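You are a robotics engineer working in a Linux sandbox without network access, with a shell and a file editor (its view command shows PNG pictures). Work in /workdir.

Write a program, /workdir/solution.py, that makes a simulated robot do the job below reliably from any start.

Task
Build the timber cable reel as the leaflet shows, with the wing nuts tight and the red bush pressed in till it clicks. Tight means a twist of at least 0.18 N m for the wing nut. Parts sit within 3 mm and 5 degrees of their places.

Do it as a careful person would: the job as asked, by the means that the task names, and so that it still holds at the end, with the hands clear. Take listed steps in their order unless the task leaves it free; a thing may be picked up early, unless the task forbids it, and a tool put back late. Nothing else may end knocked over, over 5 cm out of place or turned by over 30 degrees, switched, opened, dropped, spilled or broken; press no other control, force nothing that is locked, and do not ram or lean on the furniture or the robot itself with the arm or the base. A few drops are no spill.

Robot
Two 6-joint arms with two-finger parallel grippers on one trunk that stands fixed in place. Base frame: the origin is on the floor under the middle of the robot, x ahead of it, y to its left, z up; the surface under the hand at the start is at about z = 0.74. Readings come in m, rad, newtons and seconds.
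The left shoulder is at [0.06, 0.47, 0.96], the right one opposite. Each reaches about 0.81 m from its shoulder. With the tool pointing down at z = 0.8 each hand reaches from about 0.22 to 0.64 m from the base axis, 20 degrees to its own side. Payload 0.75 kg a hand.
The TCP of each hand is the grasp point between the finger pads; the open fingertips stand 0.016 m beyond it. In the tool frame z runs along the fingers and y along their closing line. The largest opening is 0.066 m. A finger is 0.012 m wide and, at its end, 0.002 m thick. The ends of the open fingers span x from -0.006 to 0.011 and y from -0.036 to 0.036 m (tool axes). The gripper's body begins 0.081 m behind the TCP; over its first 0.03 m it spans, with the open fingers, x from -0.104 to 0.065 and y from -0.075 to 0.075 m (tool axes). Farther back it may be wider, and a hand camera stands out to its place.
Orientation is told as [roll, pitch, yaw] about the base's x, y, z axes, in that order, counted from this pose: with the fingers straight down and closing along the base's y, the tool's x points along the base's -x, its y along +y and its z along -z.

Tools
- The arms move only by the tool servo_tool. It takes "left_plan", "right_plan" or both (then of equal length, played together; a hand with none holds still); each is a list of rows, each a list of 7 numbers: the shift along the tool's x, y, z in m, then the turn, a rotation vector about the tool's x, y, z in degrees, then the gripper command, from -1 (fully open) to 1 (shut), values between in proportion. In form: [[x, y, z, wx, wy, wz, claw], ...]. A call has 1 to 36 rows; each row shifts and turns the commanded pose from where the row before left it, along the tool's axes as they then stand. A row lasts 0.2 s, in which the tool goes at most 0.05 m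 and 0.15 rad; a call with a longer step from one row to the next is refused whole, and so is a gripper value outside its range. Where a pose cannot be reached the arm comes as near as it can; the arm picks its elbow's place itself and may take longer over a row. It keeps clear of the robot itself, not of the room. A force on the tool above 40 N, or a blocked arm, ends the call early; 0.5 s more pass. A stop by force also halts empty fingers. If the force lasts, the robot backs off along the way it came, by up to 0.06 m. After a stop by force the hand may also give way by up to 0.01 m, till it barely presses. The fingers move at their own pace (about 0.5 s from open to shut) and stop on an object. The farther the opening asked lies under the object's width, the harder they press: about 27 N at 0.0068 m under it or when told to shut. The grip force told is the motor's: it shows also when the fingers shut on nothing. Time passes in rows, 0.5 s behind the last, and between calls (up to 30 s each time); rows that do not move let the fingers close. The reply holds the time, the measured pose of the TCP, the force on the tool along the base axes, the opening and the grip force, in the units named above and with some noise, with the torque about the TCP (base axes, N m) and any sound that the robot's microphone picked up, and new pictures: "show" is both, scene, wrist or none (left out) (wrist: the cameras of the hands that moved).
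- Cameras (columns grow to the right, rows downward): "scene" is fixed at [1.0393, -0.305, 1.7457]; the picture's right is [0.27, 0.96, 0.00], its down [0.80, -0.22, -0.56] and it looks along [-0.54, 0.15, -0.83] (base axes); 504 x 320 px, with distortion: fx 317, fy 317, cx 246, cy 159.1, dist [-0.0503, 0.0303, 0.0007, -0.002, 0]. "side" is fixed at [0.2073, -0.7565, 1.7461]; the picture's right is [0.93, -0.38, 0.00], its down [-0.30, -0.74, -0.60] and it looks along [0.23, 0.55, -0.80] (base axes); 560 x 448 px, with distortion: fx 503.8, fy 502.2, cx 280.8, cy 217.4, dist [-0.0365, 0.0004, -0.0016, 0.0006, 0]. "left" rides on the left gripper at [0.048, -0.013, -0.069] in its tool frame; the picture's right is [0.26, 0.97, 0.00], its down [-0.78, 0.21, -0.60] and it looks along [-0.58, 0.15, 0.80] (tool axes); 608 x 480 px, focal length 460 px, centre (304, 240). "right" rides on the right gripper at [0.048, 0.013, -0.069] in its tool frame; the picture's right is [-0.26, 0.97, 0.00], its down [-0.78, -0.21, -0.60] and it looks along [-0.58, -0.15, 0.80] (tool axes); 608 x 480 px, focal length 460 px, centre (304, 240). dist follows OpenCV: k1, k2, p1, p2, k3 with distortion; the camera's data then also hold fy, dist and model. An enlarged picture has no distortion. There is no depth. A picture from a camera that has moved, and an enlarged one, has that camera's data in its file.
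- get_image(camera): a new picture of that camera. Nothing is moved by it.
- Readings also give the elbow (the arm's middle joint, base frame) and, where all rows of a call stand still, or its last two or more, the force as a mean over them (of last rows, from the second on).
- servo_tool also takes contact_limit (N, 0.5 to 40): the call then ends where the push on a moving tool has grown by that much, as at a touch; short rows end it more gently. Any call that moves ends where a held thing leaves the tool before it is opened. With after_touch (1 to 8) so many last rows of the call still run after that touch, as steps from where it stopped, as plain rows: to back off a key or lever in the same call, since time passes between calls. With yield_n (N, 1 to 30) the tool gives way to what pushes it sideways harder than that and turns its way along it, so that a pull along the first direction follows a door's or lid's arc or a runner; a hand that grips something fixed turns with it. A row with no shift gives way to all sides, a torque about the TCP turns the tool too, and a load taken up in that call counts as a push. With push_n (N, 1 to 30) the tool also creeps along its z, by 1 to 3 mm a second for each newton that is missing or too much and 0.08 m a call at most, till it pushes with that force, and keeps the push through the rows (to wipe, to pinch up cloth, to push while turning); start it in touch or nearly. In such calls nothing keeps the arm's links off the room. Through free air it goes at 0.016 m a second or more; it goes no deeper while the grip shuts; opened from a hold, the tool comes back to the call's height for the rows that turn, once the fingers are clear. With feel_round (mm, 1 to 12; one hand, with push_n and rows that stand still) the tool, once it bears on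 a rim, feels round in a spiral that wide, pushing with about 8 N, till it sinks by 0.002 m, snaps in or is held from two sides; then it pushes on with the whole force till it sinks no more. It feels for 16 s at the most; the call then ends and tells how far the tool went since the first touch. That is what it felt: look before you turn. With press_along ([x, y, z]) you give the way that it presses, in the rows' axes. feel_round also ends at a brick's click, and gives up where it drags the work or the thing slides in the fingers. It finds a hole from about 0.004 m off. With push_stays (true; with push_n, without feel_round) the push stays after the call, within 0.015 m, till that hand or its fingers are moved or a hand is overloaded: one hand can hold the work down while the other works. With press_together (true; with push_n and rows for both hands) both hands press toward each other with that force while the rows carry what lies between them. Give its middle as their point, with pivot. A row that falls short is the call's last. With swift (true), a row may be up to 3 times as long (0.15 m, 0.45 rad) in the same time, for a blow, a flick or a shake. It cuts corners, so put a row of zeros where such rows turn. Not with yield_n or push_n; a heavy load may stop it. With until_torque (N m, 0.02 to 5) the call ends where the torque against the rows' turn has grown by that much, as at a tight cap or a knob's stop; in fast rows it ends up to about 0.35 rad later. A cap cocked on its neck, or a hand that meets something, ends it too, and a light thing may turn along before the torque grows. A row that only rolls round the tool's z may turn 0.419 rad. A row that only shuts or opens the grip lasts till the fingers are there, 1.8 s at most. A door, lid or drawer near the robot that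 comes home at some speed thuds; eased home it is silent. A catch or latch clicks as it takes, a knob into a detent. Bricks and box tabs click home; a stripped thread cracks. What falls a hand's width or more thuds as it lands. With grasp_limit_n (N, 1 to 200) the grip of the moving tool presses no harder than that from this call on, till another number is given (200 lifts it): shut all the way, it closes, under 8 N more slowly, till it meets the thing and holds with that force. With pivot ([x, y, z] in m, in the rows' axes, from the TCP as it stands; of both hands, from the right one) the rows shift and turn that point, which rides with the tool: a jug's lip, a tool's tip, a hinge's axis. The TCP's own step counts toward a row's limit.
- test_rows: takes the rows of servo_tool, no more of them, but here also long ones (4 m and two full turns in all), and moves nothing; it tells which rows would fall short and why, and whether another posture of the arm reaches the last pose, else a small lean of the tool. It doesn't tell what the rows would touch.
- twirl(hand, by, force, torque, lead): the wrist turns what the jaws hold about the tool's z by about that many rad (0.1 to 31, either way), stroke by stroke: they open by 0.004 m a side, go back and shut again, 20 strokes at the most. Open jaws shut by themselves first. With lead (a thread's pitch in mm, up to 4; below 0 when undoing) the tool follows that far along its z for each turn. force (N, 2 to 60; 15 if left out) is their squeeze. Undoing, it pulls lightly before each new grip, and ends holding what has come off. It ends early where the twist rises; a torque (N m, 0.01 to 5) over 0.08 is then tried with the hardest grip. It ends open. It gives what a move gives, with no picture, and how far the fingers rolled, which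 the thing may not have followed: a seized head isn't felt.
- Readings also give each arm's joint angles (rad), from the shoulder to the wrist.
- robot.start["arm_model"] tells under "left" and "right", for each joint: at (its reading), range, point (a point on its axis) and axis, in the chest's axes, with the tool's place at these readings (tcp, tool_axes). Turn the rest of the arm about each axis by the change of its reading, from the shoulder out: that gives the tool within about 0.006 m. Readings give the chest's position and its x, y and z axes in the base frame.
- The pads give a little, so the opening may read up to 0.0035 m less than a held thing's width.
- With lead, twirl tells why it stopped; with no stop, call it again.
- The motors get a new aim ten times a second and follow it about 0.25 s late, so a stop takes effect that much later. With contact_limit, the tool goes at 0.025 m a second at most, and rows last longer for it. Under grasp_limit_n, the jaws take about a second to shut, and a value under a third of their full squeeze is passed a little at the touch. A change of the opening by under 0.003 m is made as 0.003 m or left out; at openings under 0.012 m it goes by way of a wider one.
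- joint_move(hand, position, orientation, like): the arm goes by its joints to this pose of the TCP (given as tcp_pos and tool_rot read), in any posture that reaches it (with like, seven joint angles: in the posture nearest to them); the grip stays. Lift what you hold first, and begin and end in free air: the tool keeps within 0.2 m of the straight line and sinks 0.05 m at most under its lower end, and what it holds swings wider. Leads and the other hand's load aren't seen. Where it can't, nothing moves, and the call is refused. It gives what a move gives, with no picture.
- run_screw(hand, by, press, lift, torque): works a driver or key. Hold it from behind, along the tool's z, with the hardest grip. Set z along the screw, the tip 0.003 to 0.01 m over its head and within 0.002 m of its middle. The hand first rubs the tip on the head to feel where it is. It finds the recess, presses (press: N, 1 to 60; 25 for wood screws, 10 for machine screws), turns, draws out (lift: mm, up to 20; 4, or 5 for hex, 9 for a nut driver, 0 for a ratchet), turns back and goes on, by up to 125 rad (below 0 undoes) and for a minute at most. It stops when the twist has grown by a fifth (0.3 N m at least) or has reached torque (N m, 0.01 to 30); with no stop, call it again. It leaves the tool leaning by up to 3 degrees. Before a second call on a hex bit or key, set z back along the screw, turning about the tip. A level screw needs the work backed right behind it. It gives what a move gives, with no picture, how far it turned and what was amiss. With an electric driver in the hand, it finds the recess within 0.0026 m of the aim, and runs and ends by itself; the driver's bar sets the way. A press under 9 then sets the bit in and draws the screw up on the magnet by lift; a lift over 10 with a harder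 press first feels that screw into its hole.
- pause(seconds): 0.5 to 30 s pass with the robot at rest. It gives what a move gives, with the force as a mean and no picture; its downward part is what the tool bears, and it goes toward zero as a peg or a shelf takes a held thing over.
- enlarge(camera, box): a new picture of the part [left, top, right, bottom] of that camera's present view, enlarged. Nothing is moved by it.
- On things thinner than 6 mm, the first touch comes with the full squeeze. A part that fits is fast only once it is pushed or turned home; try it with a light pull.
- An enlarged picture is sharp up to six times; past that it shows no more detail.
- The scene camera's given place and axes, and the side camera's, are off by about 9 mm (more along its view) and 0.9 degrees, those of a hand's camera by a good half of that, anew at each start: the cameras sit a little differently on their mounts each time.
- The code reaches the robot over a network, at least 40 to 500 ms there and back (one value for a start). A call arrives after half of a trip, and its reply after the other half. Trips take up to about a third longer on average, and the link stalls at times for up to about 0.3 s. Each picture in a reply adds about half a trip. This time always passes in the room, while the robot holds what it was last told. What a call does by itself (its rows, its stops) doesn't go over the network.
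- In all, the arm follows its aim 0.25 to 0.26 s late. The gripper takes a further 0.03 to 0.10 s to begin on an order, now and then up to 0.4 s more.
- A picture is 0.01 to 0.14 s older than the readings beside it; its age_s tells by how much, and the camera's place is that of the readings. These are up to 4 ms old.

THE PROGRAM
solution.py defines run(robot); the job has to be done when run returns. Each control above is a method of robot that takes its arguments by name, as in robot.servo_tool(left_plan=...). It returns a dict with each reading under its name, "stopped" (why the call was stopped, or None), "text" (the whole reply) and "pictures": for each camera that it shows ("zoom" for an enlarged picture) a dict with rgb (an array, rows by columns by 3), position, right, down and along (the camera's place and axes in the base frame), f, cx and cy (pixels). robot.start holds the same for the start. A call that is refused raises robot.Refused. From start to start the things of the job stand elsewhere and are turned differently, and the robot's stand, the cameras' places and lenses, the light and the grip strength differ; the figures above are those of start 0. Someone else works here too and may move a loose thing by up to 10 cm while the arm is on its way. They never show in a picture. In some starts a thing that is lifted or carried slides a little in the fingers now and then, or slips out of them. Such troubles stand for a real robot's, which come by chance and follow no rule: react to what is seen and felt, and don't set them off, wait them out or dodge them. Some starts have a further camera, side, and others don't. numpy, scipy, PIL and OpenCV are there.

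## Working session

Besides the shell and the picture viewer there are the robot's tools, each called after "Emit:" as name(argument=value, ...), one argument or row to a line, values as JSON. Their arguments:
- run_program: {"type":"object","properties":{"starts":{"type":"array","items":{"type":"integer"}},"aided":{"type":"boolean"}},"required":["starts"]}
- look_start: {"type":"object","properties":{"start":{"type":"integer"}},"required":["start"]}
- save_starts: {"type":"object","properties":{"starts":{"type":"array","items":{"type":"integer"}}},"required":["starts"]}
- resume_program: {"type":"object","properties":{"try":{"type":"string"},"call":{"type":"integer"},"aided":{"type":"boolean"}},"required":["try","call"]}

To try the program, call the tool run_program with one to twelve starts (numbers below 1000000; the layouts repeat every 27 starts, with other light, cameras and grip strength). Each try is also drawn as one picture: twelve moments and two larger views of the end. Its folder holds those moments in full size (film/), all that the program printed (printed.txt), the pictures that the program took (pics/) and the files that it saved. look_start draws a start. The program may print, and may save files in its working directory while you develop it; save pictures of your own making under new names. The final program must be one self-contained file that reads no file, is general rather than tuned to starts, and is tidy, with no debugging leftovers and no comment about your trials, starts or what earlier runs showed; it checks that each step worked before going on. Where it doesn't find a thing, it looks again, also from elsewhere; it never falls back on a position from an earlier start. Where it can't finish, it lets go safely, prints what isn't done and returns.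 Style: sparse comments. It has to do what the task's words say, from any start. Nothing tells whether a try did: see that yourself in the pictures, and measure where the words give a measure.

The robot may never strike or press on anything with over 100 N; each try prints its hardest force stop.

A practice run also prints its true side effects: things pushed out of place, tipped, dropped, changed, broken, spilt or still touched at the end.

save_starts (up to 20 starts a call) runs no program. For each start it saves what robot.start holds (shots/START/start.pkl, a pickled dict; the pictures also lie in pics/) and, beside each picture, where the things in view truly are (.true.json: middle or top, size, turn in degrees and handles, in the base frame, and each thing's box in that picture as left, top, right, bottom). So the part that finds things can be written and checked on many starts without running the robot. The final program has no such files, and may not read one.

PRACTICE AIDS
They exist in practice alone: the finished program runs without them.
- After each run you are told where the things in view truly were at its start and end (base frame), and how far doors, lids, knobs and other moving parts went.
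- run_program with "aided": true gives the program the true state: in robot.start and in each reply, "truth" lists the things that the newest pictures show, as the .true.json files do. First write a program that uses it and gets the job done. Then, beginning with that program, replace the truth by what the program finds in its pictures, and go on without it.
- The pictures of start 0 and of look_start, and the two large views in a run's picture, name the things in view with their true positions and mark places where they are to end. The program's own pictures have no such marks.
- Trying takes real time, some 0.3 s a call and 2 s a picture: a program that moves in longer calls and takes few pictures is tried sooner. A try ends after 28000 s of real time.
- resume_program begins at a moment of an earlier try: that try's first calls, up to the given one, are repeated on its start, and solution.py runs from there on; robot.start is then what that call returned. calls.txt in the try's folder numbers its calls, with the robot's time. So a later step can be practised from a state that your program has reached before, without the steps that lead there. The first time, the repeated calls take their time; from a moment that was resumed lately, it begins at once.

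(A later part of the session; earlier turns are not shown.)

```bash
cd /workdir; cat src/d_parts.py
```

```text
# ---------------------------------------------------------------- the hand

HALF_TIP = 4.8 * MM
KNUCKLE = np.array([(-32, 0, -45), (-32, 11, -45), (21, 3, -45), (21, 28, -45)]) * MM
FINGER = np.vstack([box((-0.85, 8.7), (0, 1.65), (15.7,)), KNUCKLE])
FINGER_SHADE = np.vstack([FINGER, KNUCKLE - Z * 17 * MM])


def fingers(points, width):
    return [(points + Y * width / 2) * (1, side, 1) for side in (-1, 1)]


def skin(corners, step):
    """Points on the faces of a convex body."""
    found = []
    for a, b, c in corners[ConvexHull(corners).simplices]:
        n = int(max(norm(b - a), norm(c - a), norm(c - b)) / step * 1.5) + 1
        found += [a + (b - a) * i / n + (c - a) * j / n for i in range(n + 1) for j in range(n + 1 - i)]
    found = np.vstack([corners, found])
    return found[np.union1d(np.arange(len(corners)), np.unique(np.round(found / step), axis=0, return_index=True)[1])]


def finger_edges():
    """The outline of the open fingers' ends, as their own camera sees it."""
    shape = Shape(2 * MM)
    ends = np.array([(9, 1.65, 15.7), (15.15, 14.4, -14.3), (-1, 0, 15.7), (-11.15, 2.67, -14.3), (9, 0, 15.7)]) * MM
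    for points in fingers(ends, OPENING):
        shape.line(points[0], points[1]).line(points[2], points[3]).line(points[2], points[4], 1 * MM)
    return shape, np.vstack(fingers(ends[[2, 4]], OPENING))


FINGER_EDGES, FINGER_TIPS = finger_edges()
FINGER_SKIN = skin(FINGER, 4 * MM)
PALM_SKIN = np.vstack([skin(piece, 12 * MM) for piece in (
    box((-27, 17), (-75, 75), (-75, -105)), box((38, 64), (-36, 36), (-68, -100)),
    box((-112, -30), (-30, 30), (-96, -145)), cylinder(42 * MM, -0.24, -0.1))])
KNUCKLE_SKIN = skin(box((-28, 21), (0, 24), (-45, -75)), 10 * MM)


class Grasp:
    """The tool's pose on a part, with the pads on contact and the fingertips bite beyond it.

    In a sure hold the opening reads no more than give under the width."""

    def __init__(self, contact, closing, pointing, width, bite, room=6 * MM, cost=0.0, aside=0.0, give=4.7 * MM):
        R = np.stack([np.cross(closing, pointing), closing, pointing], 1)
        self.T = pose(contact - R @ (PAD + aside, 0, TIP - bite), R)
        self.contact, self.width, self.cost, self.give = np.asarray(contact, float), width, cost, give
        self.opening = min(width + 2 * room, OPENING)
        self.tilt = float(np.arccos(np.clip(-pointing[2], -1, 1)))


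def low_grasp(contact, closing, down, tilt, width, depth, **more):
    """A leaning grasp whose lowest fingertip corner is that deep under the contact."""
    s, c, off = abs(np.sin(tilt)), np.cos(tilt), HALF_TIP * max(1 - abs(tilt) / 0.7, 0)
    return Grasp(contact, closing, rot(closing * tilt) @ down, width, depth * c - off * s,
                 aside=np.sign(tilt) * (off * c + depth * s - HALF_TIP), **more)


def fan(closings, tilts):
    """Closing and pointing directions, leaning from straight down about the closing line."""
    return [(n, rot(n * tilt * DEG) @ -Z, tilt * DEG) for n in closings for tilt in tilts]


AROUND = [heading(a) for a in np.arange(0, 360, 30) * DEG]


# ---------------------------------------------------------------- the parts (origins at their feet)

PLY, FLOOR, ROD_TOP = 16 * MM, 7 * MM, 126 * MM
DECK = 114 * MM
RIM_RADIUS = 120.25 * MM
THREAD, PITCH, SPIGOT = 6.7 * MM, 1.25 * MM, 7.5 * MM
RODS = polygon(56 * MM, 0, 4, np.pi / 4)


class Rest:
    """A way to lie on a flat top, with the outline seen from above at that level."""

    def __init__(self, T, level, outlines, span=0, step=15, play=None, rocks=((0, 0, 0),), leans=()):
        self.T, self.level, self.yaws = T, level, np.arange(0, span or 1, step) * DEG
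        self.releases = [(0, T)] + [(0.3, lean) for lean in leans]
        self.play, self.rocks = np.array(play or ((-12, -6, 0, 6, 12) if span else (0,))) * DEG, np.array(rocks) * DEG
        self.extent = float(np.linalg.norm(outlines[0][:, :2], axis=1).max())
        self.outline = Shape(max(1.2 * MM, self.extent / 30))
        for corners in outlines:
            self.outline.loop(corners * (1, 1, 0))


class Kind:
    """A sort of part. Tumbles are the lean and the spin, in degrees, within which all its looks occur."""

    def __init__(self, name, count, shape, colour, weight, rests, grasps, tumbles, close_up=None):
        self.name, self.count, self.shape, self.colour, self.weight = name, count, shape, colour, weight
        self.rests, self.grasps, self.tumbles, self.close_up = rests, grasps, np.array(tumbles) * DEG, close_up or shape
        self.is_round = not tumbles[1]
        corners = np.vstack(shape.hulls)
        self.middle = (corners.min(0) + corners.max(0)) / 2
        self.radius = float(np.linalg.norm(corners - self.middle, axis=1).max())
        self.skin = np.vstack([skin(hull, max(8 * MM, self.radius / 6)) for hull in shape.hulls])

    def lowest(self, T):
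        return float(put(T, self.skin)[:, 2].min())

    def attitudes(self):
        step = min(12 * MM / self.radius, 0.33) / (1 + self.is_round)
        return [rot(heading(way) * lean) @ rot(Z * spin) for lean in np.arange(0, self.tumbles[0] + step / 2, step)
                for way in np.linspace(0, 2 * np.pi, int(2 * np.pi * np.sin(lean) / step) + 2)[1:]
                for spin in np.arange(0, self.tumbles[1] or step, step)]


def annulus(outer, inner):
    return [polygon(outer, 0, 24), polygon(inner, 0, 16)[::-1]]


def oblong(length, width):
    return [np.array([(1, 1, 0), (-1, 1, 0), (-1, -1, 0), (1, -1, 0)]) * (length, width, 0) / 2]


def octagon(apothem, z):
    return polygon(apothem / np.cos(np.pi / 8), z, 8)


def rod_end(shape, rod, low, top):
    return shape.ring(2.8 * MM, top, rod, 1.2 * MM).drum(3.9 * MM, low, top - 3 * MM, rod).bulk(
        cylinder(4 * MM, low, top) + rod)


def lower_flange():
    shape = Shape(7 * MM).ring(RIM_RADIUS, PLY, step=4 * MM).ring(83.3 * MM, PLY).loop(octagon(61.9 * MM, PLY))
    shape.ring(81.4 * MM, 13.8 * MM, facing=(-1, 0.7)).ring(81.4 * MM, FLOOR, facing=(-1, -0.15))
    shape.loop(octagon(63.8 * MM, 13.8 * MM), facing=(1, 0.7)).loop(octagon(63.8 * MM, FLOOR), facing=(1, -0.15))
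    shape.ring(14.5 * MM, PLY, step=4 * MM).ring(10.4 * MM, FLOOR, step=4 * MM, facing=(-1, 0))
    for rod in RODS:
        rod_end(shape, rod, 99 * MM, ROD_TOP).drum(3.9 * MM, PLY, 99 * MM, rod, sides=False)
    return shape.bulk(cylinder(RIM_RADIUS, 0, PLY))


def upper_flange():
    shape = Shape(3 * MM).ring(RIM_RADIUS, PLY, step=5 * MM).ring(RIM_RADIUS, 0.3 * MM, step=8 * MM, facing=(1, -0.1))
    shape.ring(20 * MM, 31.6 * MM).ring(13.25 * MM, 31.6 * MM).ring(20 * MM, PLY, facing=(1, -0.1))
    arrow = np.array([(-24, 99.8), (8, 99.8), (8, 105), (26, 97), (8, 89), (8, 94.2), (-24, 94.2)])
    for k, rod in enumerate(RODS):
        shape.ring(4.6 * MM, PLY, rod, 1.5 * MM)
        shape.loop(put(flat(0, 0, PLY, k * np.pi / 2), np.c_[arrow, np.zeros(7)] * MM), 6 * MM)
    shape.drum(20 * MM, PLY, 31.6 * MM).drum(RIM_RADIUS, 0, PLY, sides=False)
    grasps = [Grasp(Z * 25 * MM, n, a, 40 * MM, 6.5 * MM - 5 * MM * abs(tilt), 9 * MM)
              for n, a, tilt in fan(AROUND, (0, -15, 15, 30))]
    rest = Rest(np.eye(4), PLY, [polygon(RIM_RADIUS, 0, 48)], play=range(-45, 45, 3))
    return Kind('upper flange', 1, shape, 'wood', 3.5, [rest], grasps, (20, 90))


def tube():
    length = 114 * MM
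    shape = Shape(5 * MM).drum(12.9 * MM, 0, length).ring(12.9 * MM, 0.7 * MM, step=3 * MM, facing=(1, -0.1))
    for z, up in ((length, 1), (0, -1)):
        shape.ring(12.2 * MM, z, step=2 * MM, facing=(0, up)).ring(10.4 * MM, z, step=2 * MM, facing=(0, up))
    rests = [Rest(np.eye(4), length, [polygon(10 * MM, 0, 24)[::-1]]),
             Rest(pose((-length / 2, 0, 13 * MM), rot(Y * np.pi / 2)), 13 * MM, oblong(length, 24 * MM), 180, 5)]
    grasps = [Grasp(Z * (length - 12 * MM), n, a, 26 * MM, 8 * MM, 8 * MM)
              for n, a, _ in fan(AROUND, (0, -15, 15, -30, 30, -45, 45, -60, 60, -75, 75))]
    return Kind('tube', 1, shape, 'steel', 1.0, rests, grasps, (90, 0))


def stave_profile(inset, z):
    a = np.linspace(-1, 1, 9) * np.arcsin((30.4 * MM - 1.2 * inset) / (81.5 * MM - inset))
    back = [heading(b) * (81.5 * MM - inset) - X * 73.05 * MM for b in a]
    face = [np.array([inset - 8.45 * MM, side * (26.05 * MM - 0.67 * inset), 0]) for side in (1, -1)]
    return np.array(back + face) + Z * z


def stave():
    """Its x points out of the reel, through the rounded back."""
    top, shoulder, foot = stave_profile(0.65 * MM, 0.1), stave_profile(0, 98.4 * MM), stave_profile(0, 1.2 * MM)
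    shape = Shape(4 * MM).loop(top, 2.5 * MM, (-1, -0.45)).loop(shoulder, 2.5 * MM, (1, 0.45))
    close_up = Shape(2 * MM).loop(top, 1.5 * MM).loop(shoulder, 1.2 * MM, (1, 0.45))
    for version in (shape, close_up):
        version.loop(foot, facing=(1, 0)).solid(np.vstack([top, shoulder, stave_profile(0, 0)]))
        for k in (0, 8, 9, 10):
            version.line(foot[k], shoulder[k])
    rests = [Rest(np.eye(4), 99 * MM, [shoulder], 360, 10)]
    for side, level, width in ((-1, 10.5 * MM, 60 * MM), (1, 16 * MM, 52 * MM)):
        T = pose((-side * 0.05, 0, 8.1 * MM), rot(Y * side * np.pi / 2))
        rests.append(Rest(T, level, oblong(0.1, width), 180, 5))
    # Leaning forward, the hand's camera sees the stave's foot.
    grasps = [Grasp(Z * 89 * MM, n, a, 16.2 * MM, 7 * MM, cost=1.2 * (tilt <= 0))
              for n, a, tilt in fan((X, -X), range(-75, 76, 15))]
    grasps += [Grasp((2 * MM, 0, 80 * MM), n, a, 59.7 * MM, 3 * MM, cost=1.5)
               for n, a, tilt in fan((Y, -Y), range(-90, 91, 15)) if abs(tilt) > 0.7]
    return Kind('stave', 8, shape, 'wood', 0.4, rests, grasps, (90, 360), close_up)


def washer():
    shape = Shape(1.5 * MM).ring(11.7 * MM, 4 * MM).ring(5.15 * MM, 4 * MM).drum(12 * MM, 0, 4 * MM, sides=False)
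    shape.ring(12 * MM, 0.3 * MM, step=3 * MM, facing=(1, -0.1))
    grasps = [low_grasp(Z * 2 * MM, n, -Z, tilt, 24 * MM, 2 * MM, give=2.9 * MM)
              for n, _, tilt in fan(AROUND, (0, -15, 15, -30, 30, 40))]
    return Kind('washer', 4, shape, 'steel', 0.1, [Rest(np.eye(4), 4 * MM, annulus(11.7 * MM, 5.15 * MM))], grasps, (70, 0))


def wing_nut():
    """Its x runs along the wings."""
    wing = np.array([(7.7, 2.7), (14, 7), (17, 14), (16, 20), (12.4, 21), (5.8, 10)]) * MM
    shape = Shape(1.6 * MM).ring(7.9 * MM, 0.5 * MM).ring(7.9 * MM, 9.5 * MM).drum(7.9 * MM, 0, 10 * MM)
    shape.ring(5.1 * MM, 10 * MM, facing=(0, 1)).ring(5.1 * MM, 0, facing=(0, -1))
    for side in (-1, 1):
        faces = [np.c_[side * wing[:, 0], np.full(6, y), wing[:, 1]] for y in (-1.75 * MM, 1.75 * MM)]
        shape.solid(np.vstack(faces))
        for face in faces:
            for a, b in zip(face, face[1:]):
                shape.line(a, b)
    half = np.c_[np.vstack([(7.9 * MM, 0), wing]) - (0, 10.5 * MM), np.zeros(7)]
    lying = pose((0, -10.5 * MM, 8 * MM), rot(-X * np.pi / 2))
    # Let go on the edge of its barrel, it falls upright.
    leans = [pose(Z * 3.2 * MM, rot(X * side * 24 * DEG)) for side in (-1, 1)]
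    rests = [Rest(np.eye(4), 10 * MM, annulus(7.7 * MM, 5.1 * MM), 180, play=range(-90, 90, 6), leans=leans),
             Rest(lying, 10 * MM, [np.vstack([half, half[::-1] * (-1, 1, 1)])], 360, 15,
                  rocks=[Z * roll for roll in range(-20, 21, 10)] + [X * -30])]
    grasps = [Grasp(Z * 14.5 * MM, n, a, 34 * MM, bite * MM, 5 * MM, cost + 0.7 * (0.7 < abs(tilt) < 1.2), give=2 * MM)
              for bite, cost in ((4.5, 0), (1.5, 1)) for n, a, tilt in fan((X, -X), range(-135, 136, 15))]
    # A lying nut that is hard to get at is taken by the barrel's ends, or slantwise.
    holds = [((0, -4.5, 5), Z, 10, 3.5, 1.5)]
    for hand in (-1, 1):
        holds += [((4 * hand, 0, 10), unit(Z + 1.11 * hand * X), 31, 4, 1.8), ((0, -4, 5), unit(Z + 1.5 * hand * X), 17.5, 2.5, 3)]
    grasps += [low_grasp(np.array(contact) * MM, side * n, Y, tilt * DEG, width * MM, depth * MM, room=5 * MM, cost=cost)
               for contact, n, width, depth, cost in holds for side in (-1, 1)
               for tilt in (-47, -43, -30, -15, 0, 15, 30, 43, 47)]
    grasps += [Grasp(Z * 6 * MM, n, -Z, 16 * MM, 4 * MM, aside=-2 * MM) for n in (Y, -Y)]
    return Kind('wing nut', 4, shape, 'steel', 0.1, rests, grasps, (130, 180))


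def bush():
    top = 14.5 * MM
    shape = Shape(2.5 * MM).ring(19.2 * MM, top).ring(10 * MM, top, facing=(0, 1)).drum(19.2 * MM, 7.5 * MM, top)
    shape.ring(19.2 * MM, 7.5 * MM, facing=(1, -0.1)).drum(12.8 * MM, 0, 7.5 * MM, sides=False)
    grasps = [Grasp(Z * 11.5 * MM, n, a, 38.4 * MM, 3 * MM, 7 * MM) for n, a, _ in fan(AROUND, (0, -15, 15, -30, 30, 45))]
    return Kind('bush', 1, shape, 'red', 0.1, [Rest(np.eye(4), top, annulus(19.2 * MM, 10 * MM))], grasps, (100, 0))


RIM = Shape(5 * MM).ring(RIM_RADIUS, PLY)
OUTLINE = Shape(5 * MM).ring(RIM_RADIUS, PLY, facing=(-1, 0)).ring(RIM_RADIUS, 0.5 * MM, facing=(1, 0))
LOWER = lower_flange()
KINDS = TUBE, STAVE, UPPER, WASHER, NUT, BUSH = tube(), stave(), upper_flange(), washer(), wing_nut(), bush()
SMALL = WASHER, NUT, BUSH
BY_BARREL = NUT.grasps[-2:]
ON_COLLAR = [Grasp(Z * 14.5 * MM, n, -Z, 27 * MM, 0, 0) for n in AROUND]
BY_WINGS = Grasp(Z * 14.5 * MM, X, -Z, 34 * MM, 6.5 * MM, 5 * MM, aside=-PAD)
```

```bash
cd /workdir; cat src/f_site.py
```

```text
# ---------------------------------------------------------------- finding parts

WORK_LOW, WORK_HIGH = np.array([0.14, -0.84]), np.array([0.9, 0.76])


class Part:
    """A loose part and where it was seen."""

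    def __init__(self, kind, T, rest, score=1.0):
        self.kind, self.T, self.rest, self.score = kind, T, rest, score
        self.failed, self.hops, self.begun = [], 0, None

    @property
    def middle(self):
        return put(self.T, self.kind.middle)

    @property
    def support(self):
        return (self.T @ inv(self.rest.T))[2, 3]

    def rests(self):
        """The ways in which it may be set down."""
        return {self.kind.rests[0], self.rest} if self.rest in self.kind.rests else self.kind.rests

    def end_over_end(self):
        """The same lying tube or stave, with its other end taken for its top."""
        flip = pose(self.kind.middle * (0, 0, 2), rot(X * np.pi))
        rest = self.rest
        if rest not in self.kind.rests:
            rest = copy.copy(rest)
            rest.T = rest.T @ flip
        return Part(self.kind, self.T @ flip, rest, self.score)

    def variants(self):
        """Its pose, turned and rocked as far as an outline seen from above leaves open."""
        middle = pose(self.kind.middle)
        rocked = [self.T @ middle @ pose(R=rot(rock)) for rock in self.rest.rocks]
        return [nudge(T, np.r_[np.zeros(5), yaw]) @ inv(middle) for T in rocked for yaw in self.rest.play]

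    def seated(self, seen, support):
        """The resting pose on that support which is nearest to a seen pose."""
        R = seen[:3, :3] @ self.rest.T[:3, :3].T
        T = flat(0, 0, support, np.arctan2(R[1, 0] - R[0, 1], R[0, 0] + R[1, 1])) @ self.rest.T
        return moved(T, (put(seen, self.kind.middle) - put(T, self.kind.middle)) * (1, 1, 0))


def from_above(view, image, low, cell, size, z):
    """The image laid on the level z, with rows along x and columns along y."""
    R, t = view.camera[:3, :3].T, np.r_[low, z] - view.eye
    K = np.array([[view.f, 0, view.centre[0]], [0, view.f, view.centre[1]], [0, 0, 1]])
    H = K @ R @ np.stack([Y * cell, X * cell, t], 1)
    rows, columns = np.ogrid[:size[0], :size[1]]
    ahead = H[2, 0] * columns + H[2, 1] * rows + H[2, 2] > 0.02
    laid = cv2.warpPerspective(image, H, (int(size[1]), int(size[0])), flags=cv2.INTER_LINEAR | cv2.WARP_INVERSE_MAP)
    return laid * (ahead[..., None] if laid.ndim == 3 else ahead)


def outline_matches(view, kind, rest, support, window=None, count=6):
    """Poses at which a top of this outline is brighter than what lies round it."""
    cell, z = np.clip(rest.extent / 16, 1 * MM, 3 * MM), support + rest.level
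    reach = 1.25 * (view.eye[2] - z)
    border = view.on_level(np.array([(0, 0), (1, 0), (0, 1), (1, 1)]) * view.size, z)[:, :2]
    low = np.max([WORK_LOW, view.eye[:2] - reach, border.min(0) - kind.radius] + ([window[0]] if window else []), 0)
    high = np.min([WORK_HIGH, view.eye[:2] + reach, border.max(0) + kind.radius] + ([window[1]] if window else []), 0)
    size = ((high - low) / cell).astype(int)
    if size.min() < 20:
        return []
    bright = np.log((view.rgb.min(2) if kind.colour == 'steel' else view.rgb.max(2)).astype(np.float32) + 12)
    laid = blur(from_above(view, blur(bright, max(0.5, 0.4 * cell * view.f / reach)), low, cell, size, z), 0.7)
    slope = np.stack([cv2.Sobel(laid, cv2.CV_32F, *d, scale=0.125) for d in ((0, 1), (1, 0))], -1)
    shown = cv2.erode(from_above(view, view.open, low, cell, size, z).astype(np.float32), np.ones((3, 3)))
    slope = blur(slope * (shown / (np.linalg.norm(slope, axis=2) + 0.03))[..., None], 0.9)
    half = int(rest.extent / cell) + 2
    scores = []
    for yaw in rest.yaws:
        R = rot(Z * yaw)
        kernel = np.zeros((2 * half + 1, 2 * half + 1, 2), np.float32)
        spots = np.round((rest.outline.points @ R.T)[:, :2] / cell).astype(int) + half
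        np.add.at(kernel, tuple(spots.T), (np.cross(Z, rest.outline.along) @ R.T)[:, :2] / len(spots))
        scores.append(sum(cv2.filter2D(slope[..., k], -1, kernel[..., k], borderType=cv2.BORDER_CONSTANT) for k in (0, 1)))
    best = np.max(scores, axis=0)
    peaks = np.argwhere((best > 0.33) & (best == cv2.dilate(best, np.ones((half + 1,) * 2))))
    peaks = sorted(map(tuple, peaks), key=lambda peak: -best[peak])[:count]
    return [(flat(*(low + np.array(peak) * cell), support, rest.yaws[np.argmax([s[peak] for s in scores])]) @ rest.T,
             float(best[peak])) for peak in peaks]


def wooden_discs(view):
    """Middles of the flanges without a blue hub, for a camera whose pose is only roughly known."""
    cell = 8 * MM
    size = ((WORK_HIGH - WORK_LOW) / cell).astype(int)
    wood, blue, shown = (from_above(view, blur(mask, 1.5), WORK_LOW, cell, size, BENCH + PLY).astype(np.float32)
                         for mask in (view.hue('wood'), view.hue('blue'), view.open))
    radii = np.hypot(*np.ogrid[-20:21, -20:21]) * cell

    def share(mask, zone):
        kernel = (zone / zone.sum()).astype(np.float32)
        return cv2.filter2D(mask, -1, kernel) / np.maximum(cv2.filter2D(shown, -1, kernel), 0.6)

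    score = share(wood, radii < 0.112) - share(wood, (radii > 0.13) & (radii < 0.16)) - 10 * share(blue, radii < 0.06)
    peaks = np.argwhere((score > 0.55) & (score == cv2.dilate(score, np.ones((25, 25)))))
    return [(score[tuple(peak)], flat(*(WORK_LOW + peak * cell), BENCH)) for peak in peaks]


def has_colour(view, kind, rest, T):
    """Whether the top of the part, at that pose, has the colour that it should."""
    top = rest.outline.points + np.cross(Z, rest.outline.along) * min(rest.extent / 9, 3 * MM) + Z * rest.level
    points = put(T @ inv(rest.T), top)
    uv = view.project(points[view.shows(points)])
    if len(uv) < 0.5 * len(points):
        return False
    if kind is UPPER:
        hub = view.project(put(T, polygon(16.5 * MM, 31 * MM, 20)))
        return sample(view.hue('blue'), hub).mean() > 0.3
    wood, pale, red, blue = (sample(view.hue(name), uv) for name in ('wood', 'pale', 'red', 'blue'))
    return {'wood': np.maximum(wood, pale).mean() > 0.6, 'red': red.mean() > 0.6,
            'steel': (wood + red + blue).mean() < 0.5}[kind.colour]


def find_parts(views, kind, rests, supports, window=None, others=()):
    """The parts of that kind in the pictures, the surest first."""
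    found = []
    for view in views:
        for rest, support in itertools.product(rests, supports):
            for T, match in outline_matches(view, kind, rest, support, window, kind.count + 2):
                if has_colour(view, kind, rest, T):
                    T = best_pose([view], kind.shape, Part(kind, T, rest).variants(), square(2 * MM, 1 * MM), 2, others)[1]
                    fit = Fit([view], kind.shape, T, [4 * MM, 4 * MM, 3 * MM, 0.015, 0.015, 0.1], (5, 3, 2), others)
                    part = Part(kind, fit.T, rest, match * fit.share)
                    part.T = part.seated(fit.T, support)
                    found += [part] * (part.score > 0.3 and fit.seen > 20)
        view.shed()
    parts, apart = [], min(kind.radius, 16 * MM) * 1.1
    for part in sorted(found, key=lambda part: -part.score):
        twin = next((other for other in parts if norm((other.middle - part.middle)[:2]) < apart), None)
        if twin is None:
            parts.append(part)
        elif twin.rest is part.rest and norm(twin.middle - part.middle) < 6 * MM:
            twin.score += 0.15 * part.score
    return sorted(parts, key=lambda part: -part.score)


def unexplained(view, kind, others):
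    """The view without the edges of known things, and without those far from the kind's colour."""
    wanted = {'wood': np.maximum(view.hue('wood'), view.hue('pale')), 'red': view.hue('red'),
              'steel': view.rgb.min(2) * (1 - view.hue('wood')) > np.median(view.rgb.min(2))}[kind.colour]
    mask = cv2.dilate(wanted.astype(np.uint8), np.ones((7, 7), np.uint8))
    for shape, T in others:
        points, along = view.edges(shape, T, [thing for thing in others if thing[1] is not T])
        for ends in view.project(put(T, points[:, None] + along[:, None] * [[-0.5], [0.5]] * shape.step)):
            cv2.line(mask, *map(tuple, np.round(ends).astype(int).tolist()), 0, 5)
    plain = copy.copy(view)
    plain.grains = {5: 1.8 * blur(view.grain(0.5) * mask[..., None], 5)}
    return plain


def find_tumbled(views, kind, place, reach, others):
    """The parts of that kind that lie or lean in any way over that place, the surest first."""
    starts = [pose(place - R @ kind.middle, R) for R in kind.attitudes()]
    starts = [moved(T, Z * (place[2] - kind.lowest(T))) for T in starts]
    spread, shifts, fits = [0.01, 0.01, 0.01, 0.2, 0.2, 0.2], square(reach, 3 * MM), []
    for view in views:
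        plain = unexplained(view, kind, others)
        trials = sorted((best_pose([plain], kind.shape, [T], shifts, 5, most=60) for T in starts), key=first)
        for _, T in trials[-25:]:
            T = Fit([view], kind.shape, T, spread, (14, 9, 5, 3), others, pivot=kind.middle).T
            for depth in (0, -10 * MM, 10 * MM):
                U = moved(T, unit(put(T, kind.middle) - view.eye) * depth)
                fit = Fit(views, kind.shape, U, spread, (12, 7, 4, 2), others, pivot=kind.middle)
                fits += [fit] * (fit.share > 0.7 and fit.seen > 30 * len(views) and kind.lowest(fit.T) > BENCH - 5 * MM)
        if any(fit.share > 0.8 for fit in fits):
            break
    return [as_it_lies(kind, fit) for fit in sorted(fits, key=lambda fit: -fit.share)]


def as_it_lies(kind, fit):
    if lean_of(fit.T) < 0.07:
        part = Part(kind, fit.T, kind.rests[0], fit.share)
        part.T = part.seated(fit.T, max(fit.T[2, 3], BENCH))
        return part
    foot = np.r_[put(fit.T, kind.middle)[:2], kind.lowest(fit.T)]
    return Part(kind, fit.T, Rest(moved(fit.T, -foot), 0, [polygon(kind.radius, 0, 8)], play=(-6, 0, 6)), fit.share)


# ---------------------------------------------------------------- the bench and what stands on it

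CELL = 2 * MM
TRUNK_EDGE = np.array([0.189, 0.854])
GRID = np.round((WORK_HIGH - WORK_LOW) / CELL).astype(int)
CELLS = np.stack(np.meshgrid(*(WORK_LOW[k] + np.arange(GRID[k]) * CELL for k in (0, 1)), indexing='ij'), -1)
RACK_FLOOR, RACK_TOP, BOARD_TOP = 6 * MM, 18 * MM, 8 * MM
RACK = Shape(1).bulk(box((-93, 93), (-111, 111), (0, 6))).bulk(box((-79, 79), (-96, 96), (0, 18)))
BOARD = Shape(1).bulk(box((-24, 81), (-111, 111), (0, 8)))
for across in (-0.09, -0.03, 0.03, 0.09):
    BOARD.bulk(cylinder(7 * MM, 0, 15.5 * MM) + Y * across).bulk(cylinder(3 * MM, 0, 14.5 * MM) + (0.06, across, 0))


def cell_of(points):
    index = np.minimum(np.maximum((np.asarray(points)[..., :2] - WORK_LOW) / CELL + 0.5, 0), GRID - 1).astype(int)
    return index[..., 0], index[..., 1]


def grown(image, radius):
    n = 2 * int(round(radius / CELL)) + 1
    return cv2.dilate(image, cv2.getStructuringElement(cv2.MORPH_ELLIPSE, (n, n)))


def depth_in(mask):
    return cv2.distanceTransform(mask.astype(np.uint8), cv2.DIST_L2, 5) * CELL


def largest(mask):
    count, labels, stats, _ = cv2.connectedComponentsWithStats(mask.astype(np.uint8))
    return labels == 1 + np.argmax(stats[1:, 4]) if count > 1 else mask


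def distance_to(point):
    return np.linalg.norm(CELLS - point[:2], axis=2)


def paint(things):
    """The height over the bench of (shape, pose) pairs."""
    heights = np.zeros(GRID, np.float32)
    hulls = [put(T, hull) for shape, T in things for hull in shape.hulls]
    for hull in sorted(hulls, key=lambda hull: hull[:, 2].max()):
        outline = np.round((hull[:, 1::-1] - WORK_LOW[::-1]) / CELL * 16).astype(np.int32)
        cv2.fillConvexPoly(heights, cv2.convexHull(outline), float(hull[:, 2].max() - BENCH), shift=4)
    return heights


class Bench:
    """Where the bench top was seen, and how high the leaflet stands."""

    def __init__(self):
        self.plain, self.tints = np.zeros(GRID), {}

    def laid(self, view):
        colours = from_above(view, blur(view.rgb, 1.5), WORK_LOW, CELL, GRID, BENCH)
        near = distance_to(view.eye) < 1.3 * (view.eye[2] - BENCH)
        r, g, b = np.moveaxis(np.log(blur(colours, 1.0) + 4), 2, 0)
        return np.stack([g - r, g - b], -1), g, near & (from_above(view, view.open, WORK_LOW, CELL, GRID, BENCH) > 0.99)

    def learn_tint(self, views, flange):
        """The bench's colour for one camera, from round the lower flange."""
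        ring = np.abs(distance_to(at(flange)) - 0.145) < 0.012
        samples = np.vstack([tint[ring & shown] for tint, _, shown in map(self.laid, views)])
        counts = [(np.abs(samples - tint).max(1) < 0.03).sum() for tint in samples[::50]]
        self.tints[views[0].arm] = samples[::50][np.argmax(counts)]

    def add(self, view):
        tint, light, shown = self.laid(view)
        off = np.abs(tint - self.tints[view.arm]).max(2)
        if (shown & (off < 0.05)).sum() > 1500:
            light = light - np.median(light[shown & (off < 0.05)])
            self.plain += shown & (off < 0.06) & (light > -0.55) & (light < 0.35)

    def top(self, footprints):
        """The cells that are bench, given those on which known things stand."""
        known = (self.plain > 0) | (grown(footprints.astype(np.uint8), 10 * MM) > 0)
        return largest(depth_in(depth_in(~known) < 6 * MM) > 10 * MM)

    @staticmethod
    def leaflet(top):
        """The leaflet leans back from the front of the large notch that it hides in the bench top."""
        flanked = (np.cumsum(top, axis=1) > 0) & (np.cumsum(top[:, ::-1], axis=1) > 0)[:, ::-1]
        core = largest(depth_in(~top & flanked & (CELLS[..., 0] > 0.4)) > 30 * MM).astype(np.uint8)
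        if core.any():
            cv2.fillConvexPoly(core, cv2.convexHull(cv2.findNonZero(core)), 1)
        notch = (grown(core, 28 * MM) > 0) | (grown(core, 46 * MM) > 0) & ~top
        return np.minimum(np.cumsum(np.cumsum(notch, axis=0) > 0, axis=0) * CELL * 3.5, 0.34).astype(np.float32) * (notch | ~top)


class Room:
    """The room that a hand has above a map of heights."""

    def __init__(self, heights):
        self.layers = {margin: grown(heights, margin * MM) + BENCH for margin in (2, 6, 10, 20)}

    def over(self, points, margin):
        return float((points[:, 2] - self.layers[margin][cell_of(points)]).min())

    def cost(self, T, opening):
        """How tight it is for the hand at T; infinite where it would touch."""
        tips, body = hand_at(T, opening)
        if self.over(tips, 2) < -0.4 * MM or self.over(body, 6) < 3 * MM:
            return np.inf
        return (0.8 * (self.over(tips, 6) < -0.4 * MM) + 0.2 * (self.over(tips, 10) < -0.4 * MM)
                + 0.6 * (self.over(body, 10) < 8 * MM) + 0.2 * (self.over(body, 20) < 14 * MM))


def meets_trunk(T, opening, margin=0.0):
    return T[0, 3] < 0.46 and (np.vstack(hand_at(T, opening))[:, ::2] < TRUNK_EDGE + margin).all(1).any()


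def hand_at(T, opening):
    return (put(T, np.vstack(fingers(FINGER_SKIN, opening))),
            put(T, np.vstack([PALM_SKIN] + fingers(KNUCKLE_SKIN, opening))))
```

```bash
cd /workdir; cat src/g_hands.py
```

```text
# ---------------------------------------------------------------- handling

BACK = pose((0, 0, -45 * MM))
TURNS = np.arange(0, 360, 15) * DEG
UPPER_SEAT = flat(0, 0, DECK - PLY)
DECK_SHAPE = upper_flange().shape
for rod in RODS:
    rod_end(DECK_SHAPE, rod, PLY + 4 * MM, ROD_TOP - DECK + PLY)


class Lost(Trouble):
    """A part is not where it was thought to be."""

    def __init__(self, part, place):
        super().__init__('the %s was lost from sight' % part.kind.name)
        self.part, self.place = part, place


class Moved(Trouble):
    """The reel is not where it was thought to be."""

    def __init__(self):
        super().__init__('the reel was lost from sight')


def placings(spots, rest):
    """Costs and poses in which to let a part go at those spots; on the reel, only parts that stand."""
    return [(cost + more, flat(*spot, yaw) @ T) for cost, spot in spots for yaw in TURNS for more, T in rest.releases
            if spot[2] < BENCH + PLY or lean_of(rest.T) < 0.1]


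class Workplace:
    """What stands on the bench, and the moves of the hands among it."""

    def __init__(self, robot):
        self.robot = robot
        self.right, self.left = self.arms = [Arm(robot, 'right'), Arm(robot, 'left')]
        self.bench, self.top, self.reel = Bench(), None, None
        self.ground = np.where(CELLS[..., 0] < 0.62, 0.16, 0.36).astype(np.float32)
        self.loose, self.built, self.views = [], [], []
        self.misses = self.searches = 0

    @property
    def decked(self):
        return any(kind is UPPER for kind, _ in self.built)

    def things(self, without=None):
        loose = [(part.kind.shape, part.T) for part in self.loose if part is not without and part is not self.right.part]
        return loose + [(kind.shape, self.reel @ seat) for kind, seat in self.built]

    def heights(self, without=None):
        reel = [] if self.reel is None else [(LOWER, self.reel)]
        return np.maximum(self.ground, paint(reel + self.things(without)))

    def final_heights(self, without=None):
        """The heights once the upper flange is on and the reel has slid about a little."""
        things = [(part.kind.shape, part.T) for part in self.loose if part is not without and part.kind in SMALL]
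        deck = grown(paint([(DECK_SHAPE, self.reel @ UPPER_SEAT)]), 0.024)
        return np.max([self.ground, paint(things), deck], axis=0)

    def access(self, arm, room, T, opening):
        """What it costs the arm to work at T; infinite where it cannot."""
        q = arm.solve(T, -0.035)
        if q is None:
            return np.inf
        cost = (np.arccos(np.clip(-T[2, 2], -1, 1)) ** 2 + 3 * max(0.55 - q[4], 0) + max(abs(q[3]) - 1.2, 0)
                + 0.02 * q[5] ** 2 + 4 * max(abs(q[5]) - 2.4, 0) + 3 * max(2.05 - arm.rest - q[2], 0)
                + 30 * max(q[1] + 0.1 - arm.limits[1, 1], 0) + room.cost(T, opening))
        if cost == np.inf or any(arm.solve(U, -0.035) is None for U in (T @ BACK, moved(T, Z * 0.035))):
            return np.inf
        if any(meets_trunk(arm.chain(q)[0] @ back, opening, 4 * MM) for back in (np.eye(4), BACK)):
            return np.inf
        return cost if room.cost(T @ BACK, opening) < np.inf else np.inf

    def route(self, arm, goal, margin):
        """Joint readings that take the hand, and what it holds, over everything to the goal; or None."""
        room, start, end = Room(self.heights(arm.part)), arm.tool, arm.solve(goal, -0.06)
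        cargo = np.zeros((1, 3)) if arm.part is None else put(arm.held, arm.part.kind.skin)
        opening = max(arm.width, arm.opening)

        def clearance(q, margin):
            T = arm.true(q)
            return room.over(np.vstack(hand_at(T, opening) + (put(T, cargo),)), margin)

        for height in [] if end is None else min(start[2, 3], goal[2, 3]) + np.arange(0, 0.33, 0.025):
            with contextlib.suppress(Trouble):
                up, down = arm.rise(start, height), arm.rise(goal, height)
                middle = arm.across(up[-1] if up else arm.q, down[-1] if down else end)
                drawn_in = [(q, min(clearance(foot, 2), 0)) for foot, path in ((arm.q, up), (end, down)) for q in path
                            if norm((at(arm.true(q)) - at(arm.true(foot)))[:2]) > 5 * MM]
                if all(clearance(q, margin) > 0.8 * margin * MM for q in [up[-1] if up else arm.q] + middle):
                    if all(clearance(q, 2) > least for q, least in drawn_in) and not any(
                            meets_trunk(arm.chain(q)[0], opening, margin * MM / 2) for q in middle[:-1]):
                        return up + middle + down[-2::-1] + [end] * bool(down)

    def go(self, arm, goal, beside=False, **options):
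        if not beside:
            self.park(self.left if arm is self.right else self.right)
        for _ in range(2):
            path = self.route(arm, goal, 20) or self.route(arm, goal, 10)
            if path is None:
                raise Trouble('the %s hand finds no free way' % arm.side)
            if arm.follow(path, **options):
                return
            self.check_hold(arm)
            if arm.reply['stopped']:
                break
        raise Trouble('the %s arm was stopped on its way' % arm.side)

    def park(self, arm):
        if not arm.parked:
            self.go(arm, pose((0.2, -0.62 * arm.mirror, 1.03), downward(0.0)), beside=True)
            arm.parked = True

    def view_of(self, arm, target, distance, turn=0.0, lean=-0.3, **options):
        """A picture of the target from about that far above it, or None if the arm cannot get one."""
        room, choices = Room(self.heights(arm.part) + 0.03), []
        for yaw, pitch in itertools.product((0, 0.5, -0.5, 1.1, -1.1), np.arange(-0.4, 0.9, 0.2)):
            T = arm.viewpoint(target, downward(bearing(target - arm.base) + turn + yaw, pitch), distance, 150)
            if arm.solve(T, 0.03) is not None and room.cost(T, OPENING) == 0:
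                choices.append((abs(yaw) * 0.4 + abs(pitch - lean), T))
        if not choices:
            return None
        arm.opening = OPENING if arm.part is None else 0
        self.go(arm, min(choices, key=first)[1], rest=1, show='wrist', **options)
        return arm.look()

    def see(self, view, part, reach=10 * MM):
        """The part's pose as this picture has it, or None."""
        kind, others = part.kind, self.things(part)
        guess = best_pose([view], kind.shape, part.variants(), square(reach, max(1.2 * MM, reach / 10)), 3, others)[1]
        guess = best_pose([view], kind.shape, [guess], square(reach / 8, reach / 24), 2, others)[1]
        tilt = 0.008 if part.rest is kind.rests[0] else 0.1
        spread = [5 * MM, 5 * MM, 5 * MM, tilt, tilt, 0.01 if kind.is_round and tilt < 0.01 else 0.15]
        towards = unit(view.eye - part.middle)
        fits = [Fit([view], kind.shape, moved(guess, towards * d * MM), spread, (9, 5, 3, 2), others, pivot=kind.middle)
                for d in (0, -5, 5)]
        fit = max(fits, key=lambda fit: fit.share)
        log('  see', kind.name, round(fit.share, 2), fit.seen, gap(fit.T, part.T) * 1e3)
        snap('see', view, [(kind.shape, fit.T)], others)
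        if fit.share > 0.5 and fit.seen > 25:
            return ranged(fit.T, part.T, kind.grasps[0].contact, view.eye, np.array([1, 1, 1.2 * MM]))

    def see_reel(self, view, held=(), reach=6 * MM):
        """The reel's pose as this picture has it, or None."""
        shape, seat = (DECK_SHAPE, UPPER_SEAT) if self.decked else (LOWER, np.eye(4))
        others = [thing for thing in self.things(view.arm.part) if thing[0] is not UPPER.shape or not self.decked]
        others += list(held)
        guess = best_pose([view], shape, [self.reel @ seat], square(reach, max(1.5 * MM, reach / 12)), 3, others)[1]
        fits = [Fit([view], shape, T, [4 * MM, 4 * MM, 3 * MM, 0.006, 0.006, 0.03], (8, 5, 3, 2), others, pivot=Z * PLY)
                for T in (guess, self.reel @ seat)]
        fit = max(fits, key=lambda fit: fit.share)
        log('  reel', round(fit.share, 2), fit.seen, gap(fit.T, self.reel @ seat) * 1e3)
        snap('reel', view, [(shape, fit.T)] + list(held), others)
        unmoved = fit.seen > 40 and norm(at(fit.T) - at(self.reel @ seat)) < 3 * MM
        return fit.T @ inv(seat) if fit.share > (0.55 if unmoved else 0.68) and fit.seen > 15 else None

    def see_held(self, arm, view):
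        """Finds how the part lies in the fingers: as it was taken, slid down or turned."""
        self.check_hold(arm)
        kind, contact, axes = arm.part.kind, arm.grasp.contact, view.tool[:3, :3]
        shape, known, closing = kind.close_up, view.tool @ arm.held, axes[:, 1]
        down, expected = unit(np.cross(closing, np.cross(closing, Z))), max(len(view.edges(shape, known)[0]), 16)
        spread = np.array([2 * MM, 0.8 * MM, 3 * MM, 0.012, 0.012, 0.015])
        spread[3::2] += 0.1 * np.abs(arm.held[::2, 2]) * (kind is NUT)

        def best_fit(starts, play):
            fits = [Fit([view], shape, T, spread + np.eye(6)[4] * play, (12, 7, 4, 2.5), axes=axes, pivot=contact, blunt=2)
                    for T in starts]
            return max(((fit.share * min(1.2 * fit.seen / expected, 1), fit.T) for fit in fits), key=first)

        slides = np.array([down * s + axes[:, 0] * x for s in np.arange(0, 20, 1.5) for x in (-1.5, 0, 1.5)]) * MM
        straight = best_fit([known, best_pose([view], shape, [known], slides, 4)[1]], 0)
        turns = [nudge(known @ pose(contact), np.r_[0, 0, 0, closing * a * DEG]) @ pose(-contact)
                 for a in np.r_[-24:-4:4, -4:4:2, 4:25:4]]
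        turns = [best_pose([view], shape, [T], square(15 * MM, 1.5 * MM) @ axes[:, [0, 2, 1]].T, 4) for T in turns]
        turned = best_fit([T for _, T in [straight] + sorted(turns, key=first)[-3:]], 0.03)
        score, found = turned if turned[0] > straight[0] + (0.16 if kind is not NUT else 0.08) else straight
        slid = (put(found, contact) - put(known, contact)) @ down
        prior, upright = moved(known, down * slid * (slid > 3 * MM)), abs(gap(found, known)[3:] @ closing) < 0.075
        if upright:
            found = Fit([view], shape, found, spread, (5, 3), axes=axes, prior=prior, pivot=contact, blunt=6).T
        found = ranged(found, prior, contact, view.eye, np.array([1.5, 1, 2.5]) * MM, axes)
        log('  held', [round(straight[0], 2), round(turned[0], 2)], expected, gap(inv(view.tool) @ found @ pose(contact), arm.held @ pose(contact)) * 1e3)
        snap('held', view, [(shape, found)], (), arm)
        if score > (0.4 if upright else 0.58):
            arm.held = inv(view.tool) @ found
            if kind is STAVE:
                # The flat pads square it up, so a slant seen across them is mostly an error of sight.
                slant = (arm.held[:3, :3] @ arm.grasp.T[:3, 1])[2]
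                turn = X * (np.clip(0.55 * slant, -0.007, 0.007) - slant)
                arm.held = nudge(arm.held @ pose(contact), np.r_[0, 0, 0, turn]) @ pose(-contact)
        return kind.shape, view.tool @ arm.held

    def check_hold(self, arm):
        if arm.part is not None and not -5 * MM < arm.width - arm.grasp.width < 2 * MM:
            part, place = arm.part, at(arm.tool)
            log('  width', arm.width)
            if arm.width > 2 * MM:
                raise Trouble('the %s sits badly in the fingers' % part.kind.name)
            arm.part, arm.load = None, 0.0
            raise Lost(part, place)

    def hold_on(self, arm, part, seen, grasp):
        """The tool's pose for that grasp, and whether the fingertips then stand on the part's support."""
        rolled = rotvec(seen[:3, :3] @ part.seated(seen, part.support)[:3, :3].T)
        for share in (0.4, 0.7, 1):
            goal = nudge(seen @ pose(grasp.contact), np.r_[0, 0, 0, -share * rolled]) @ pose(-grasp.contact) @ grasp.T
            if all(arm.solve(goal @ pose(-Z * back), -0.05) is not None for back in (0, 0.025)):
                break
        tips = put(goal, np.vstack(fingers(FINGER, arm.opening)))
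        lowest = tips[tips[:, 2].argmin()]
        floor = BENCH + self.heights(part)[cell_of(lowest)] + put(seen, part.kind.middle)[2] - part.middle[2]
        flush = lowest[2] < floor + 4 * MM
        return moved(goal, Z * (floor - lowest[2]) * flush), flush

    def pick(self, arm, part, grasp):
        kind, room, tool = part.kind, Room(self.heights(part)), part.T @ grasp.T
        log('pick', arm.side, kind.name, at(part.T) * 1e3, 'tilt', round(grasp.tilt / DEG), 'q', arm.solve(part.T @ grasp.T))
        part.failed.append(grasp)
        wider = [min(grasp.opening + more * MM, OPENING) for more in (8, 4)]
        arm.opening = next((opening for opening in wider if room.over(hand_at(tool, opening)[0], 6) > -0.4 * MM
                            and room.cost(tool, opening) + room.cost(tool @ BACK, opening) < np.inf), grasp.opening)
        self.go(arm, tool @ BACK, rest=1, show='wrist')
        seen = self.see(arm.look(), part)
        seen = self.see(arm.look(), part, 25 * MM) if seen is None else seen
        if seen is None:
            raise Lost(part, part.middle)
        goal, flush = self.hold_on(arm, part, seen, grasp)
        part.T = part.seated(seen, part.support)
        skin_at = put(inv(goal) @ seen, kind.skin)
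        nearest = skin_at[np.abs(skin_at[:, 0] - PAD) < 12 * MM, 2].min(initial=TIP)
        before = goal @ pose(-Z * np.clip(TIP - nearest + 3 * MM, 11 * MM, 25 * MM))
        arm.glide(before, 0.018)
        arm.settle(before, within=2 * MM, upright=3.5 * MM, tries=2)
        if flush:
            arm.touch_down(goal, 1.2 * MM)
        else:
            arm.glide(goal, 0.01)
            arm.settle(goal, within=1.3 * MM, upright=min(1.2 * MM + kind.radius / 40, 2.5 * MM), tries=4)
        miss = gap(arm.tool, goal)
        if norm(miss[:3]) > 5 * MM:
            raise Trouble('the fingers do not get round the %s' % kind.name)
        arm.opening = 0
        arm.send([np.zeros(6)] * 2)
        contact = put(inv(arm.tool) @ seen, grasp.contact) * (1, 0, 1)
        R = (inv(arm.tool) @ seen)[:3, :3]
        R = R if kind is NUT else swing(R @ grasp.T[:3, 1], Y) @ R
        arm.part, arm.grasp, arm.held = part, grasp, pose(contact - R @ grasp.contact, R)
        log('  grip', round(arm.width * 1e3, 1), arm.reply[arm.side + '_grasp_force'], miss * 1e3, flush, round(norm(at(before) - at(goal)) * 1e3))
        if not -grasp.give - 0.3 * MM * (len(part.failed) - 1) < arm.width - grasp.width < 1.7 * MM:
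            arm.part = None
            raise Trouble('the fingers missed the %s' % kind.name)
        lifted = arm.raised(arm.tool, arm.tool[2, 3] + 0.03)
        arm.load = kind.weight
        arm.glide(lifted, 0.012)
        self.check_hold(arm)

    def let_go(self, arm, room=6 * MM):
        """Opens the fingers and draws them back; gives the pose that the part had."""
        T, start = arm.tool @ arm.held, arm.tool
        arm.load = 0.0
        arm.grip(min(arm.grasp.width + 2 * room, OPENING))
        arm.part = None
        arm.glide(arm.raised(start @ BACK, 0), 0.015)
        return T

    def resting(self, arm, room, goal):
        """The tool's pose that rests the held part at the goal, raised where the fingertips reach lower."""
        tool = goal @ inv(arm.held)
        return moved(tool, Z * np.clip(-room.over(hand_at(tool, arm.grasp.opening)[0], 2), 0, 5 * MM))

    def set_down(self, arm, goal, rest):
        part, room = arm.part, Room(self.heights(arm.part))
        log('set', arm.side, at(goal) * 1e3, 'q', arm.solve(goal @ inv(arm.held)))
        self.go(arm, arm.raised(moved(goal @ inv(arm.held), Z * 0.03), 0), rest=1, show='wrist')
        self.see_held(arm, arm.look())
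        tool = self.resting(arm, room, goal)
        if room.over(np.vstack(hand_at(tool, arm.width)), 2) < -2 * MM:
            raise Trouble('the %s has turned in the fingers' % part.kind.name)
        arm.touch_down(tool, 3 * MM)
        self.check_hold(arm)
        part.rest, part.failed = rest, []
        part.T = part.seated(self.let_go(arm), part.kind.lowest(goal))

    def spots(self, part, arms, taken=None, count=16):
        """Free places for the part within reach of those arms, with their costs."""
        heights, radius = self.heights(part), part.rest.extent if part.kind is not TUBE else 0.013
        if part.kind in SMALL and taken is None:
            heights = np.maximum(heights, self.final_heights(part))
        allowed = self.top & (True if taken is None else ~taken)
        on_board = allowed & (np.abs(heights - BOARD_TOP) < 0.5 * MM) & (part.kind in SMALL)
        free, levels = np.maximum(depth_in(allowed & (heights == 0)), depth_in(on_board)), on_board * BOARD_TOP
        cost = 25 * np.maximum(radius + 0.035 - free, 0) + 6 * np.maximum(0.1 - depth_in(heights < 0.06), 0)
        cost[free < radius + 0.008] = np.inf
        if self.decked and part.kind in (WASHER, NUT):
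            deck = (np.abs(distance_to(at(self.reel)) - 0.099) < CELL) & (grown(heights, 0.028) < DECK + 3 * MM)
            cost[deck], levels[deck] = 0, DECK
        rank = cost + 8 * np.maximum(0.28 - CELLS[..., 0], 0)
        for arm in arms:
            span = distance_to(arm.base)
            rank += (10 if arm is self.right else 5) * np.maximum(span - 0.5, 0) + 5 * np.maximum(0.4 - span, 0)
            rank[span > 0.75] = np.inf
        found = []
        while len(found) < count and rank.min() < np.inf:
            best = np.unravel_index(rank.argmin(), rank.shape)
            found.append((float(cost[best] + rank[best]) / 2, np.r_[CELLS[best], BENCH + levels[best]]))
            rank[distance_to(CELLS[best]) < 0.03] = np.inf
        return found

    def takes(self, arm, room, part, grasps):
        costs = [(self.access(arm, room, part.T @ grasp.T, grasp.opening) + grasp.cost + 2 * part.failed.count(grasp), grasp)
                 for grasp in grasps]
        return sorted((pair for pair in costs if pair[0] < np.inf), key=first)

    def best_move(self, arm, room, part, grasps, goals, leaning=1.65, opening=None, onward=None):
        """The cost, grasp and goal of the easiest way to take the part to one of the (cost, pose) goals."""
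        choices, later = [], {}
        for cost, grasp in self.takes(arm, room, part, grasps):
            for k, (more, goal) in enumerate(goals):
                tilt = np.arccos(np.clip(-goal[2, :3] @ grasp.T[:3, 2], -1, 1))
                choices += [(cost + more + tilt ** 2, cost + more, grasp, goal, k)] * bool(tilt < leaning)
        best = np.inf, None, None
        for least, cost, grasp, goal, k in sorted(choices, key=first)[:8000]:
            if least > best[0] - 0.25 or len(later) > 24 and best[0] < 6:
                break
            if least + later.get(k, 0) < best[0]:
                cost += self.access(arm, room, goal @ grasp.T, opening or grasp.opening)
                if cost < best[0] and onward and k not in later:
                    later[k] = onward(goal)
                if cost + later.get(k, 0) < best[0]:
                    best = cost + later.get(k, 0), grasp, goal
        return best

    def plan_shift(self, part, use=None, taken=None):
        """The best way to move the part off the taken cells, or else to where its use costs least."""
        kind, room, plans = part.kind, Room(self.heights(part)), []
        steep = [grasp for grasp in kind.grasps if grasp.tilt < 1.1]

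        def onward(rest, goal):
            there = Part(kind, goal, rest)
            there.T = there.seated(goal, kind.lowest(goal))
            if rest is part.rest and norm(there.middle - part.middle) < 0.02 and norm(gap(there.T, part.T)[3:]) < 0.5:
                return np.inf
            cost = use(room, there)[0] if use and rest is kind.rests[0] else np.inf
            if cost < 3:
                return 0.8 * cost
            arms = [self.right] if rest is kind.rests[0] and taken is None else self.arms
            again = min([cost for arm in arms for cost, _ in self.takes(arm, room, there, steep)] + [np.inf])
            return 0.8 * min(cost, again + (3 + part.hops) * bool(use and rest is kind.rests[0]))

        for arm in self.arms:
            if norm((part.middle - arm.base)[:2]) < 0.8:
                spots = self.spots(part, {arm, self.right} if taken is None else {arm}, taken)
                for rest in part.rests():
                    extra = (rest is not kind.rests[0]) * (2.5 + part.hops) + 0.6 * (arm is self.left)
                    goals = [(cost + extra, goal) for cost, goal in placings(spots, rest)]
                    cost, grasp, goal = self.best_move(arm, room, part, kind.grasps, goals,
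                                                       onward=functools.partial(onward, rest))
                    plans += [(cost, arm, grasp, goal, rest)] * bool(cost < np.inf)
        log('shift', part.kind.name, [(plan[1].side, round(float(plan[0]), 2)) for plan in plans])
        return min(plans, key=first)[1:] if plans else None

    def shift(self, part, use=None, taken=None):
        """Moves the part to a better place. False if there is no way to."""
        plan = self.plan_shift(part, use, taken)
        if plan:
            arm, grasp, goal, rest = plan
            self.pick(arm, part, grasp)
            self.set_down(arm, goal, rest)
            part.hops += 1
        return bool(plan)

    def effort(self, part, heights):
        room = Room(heights)
        return min([cost for arm in self.arms for cost, _ in self.takes(arm, room, part, part.kind.grasps)] + [9])

    def free_hemmed_in(self):
        """Moves a small part that the finished reel would make hard to get at. False if there is none."""
        for part in self.loose:
            if part.kind in SMALL and part.begun is None and part.hops + len(part.failed) < 3:
                later = self.effort(part, self.final_heights(part))
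                if later > 2.2 and self.effort(part, self.heights(part)) < later - 1 and self.shift(part):
                    return True
        return False
```

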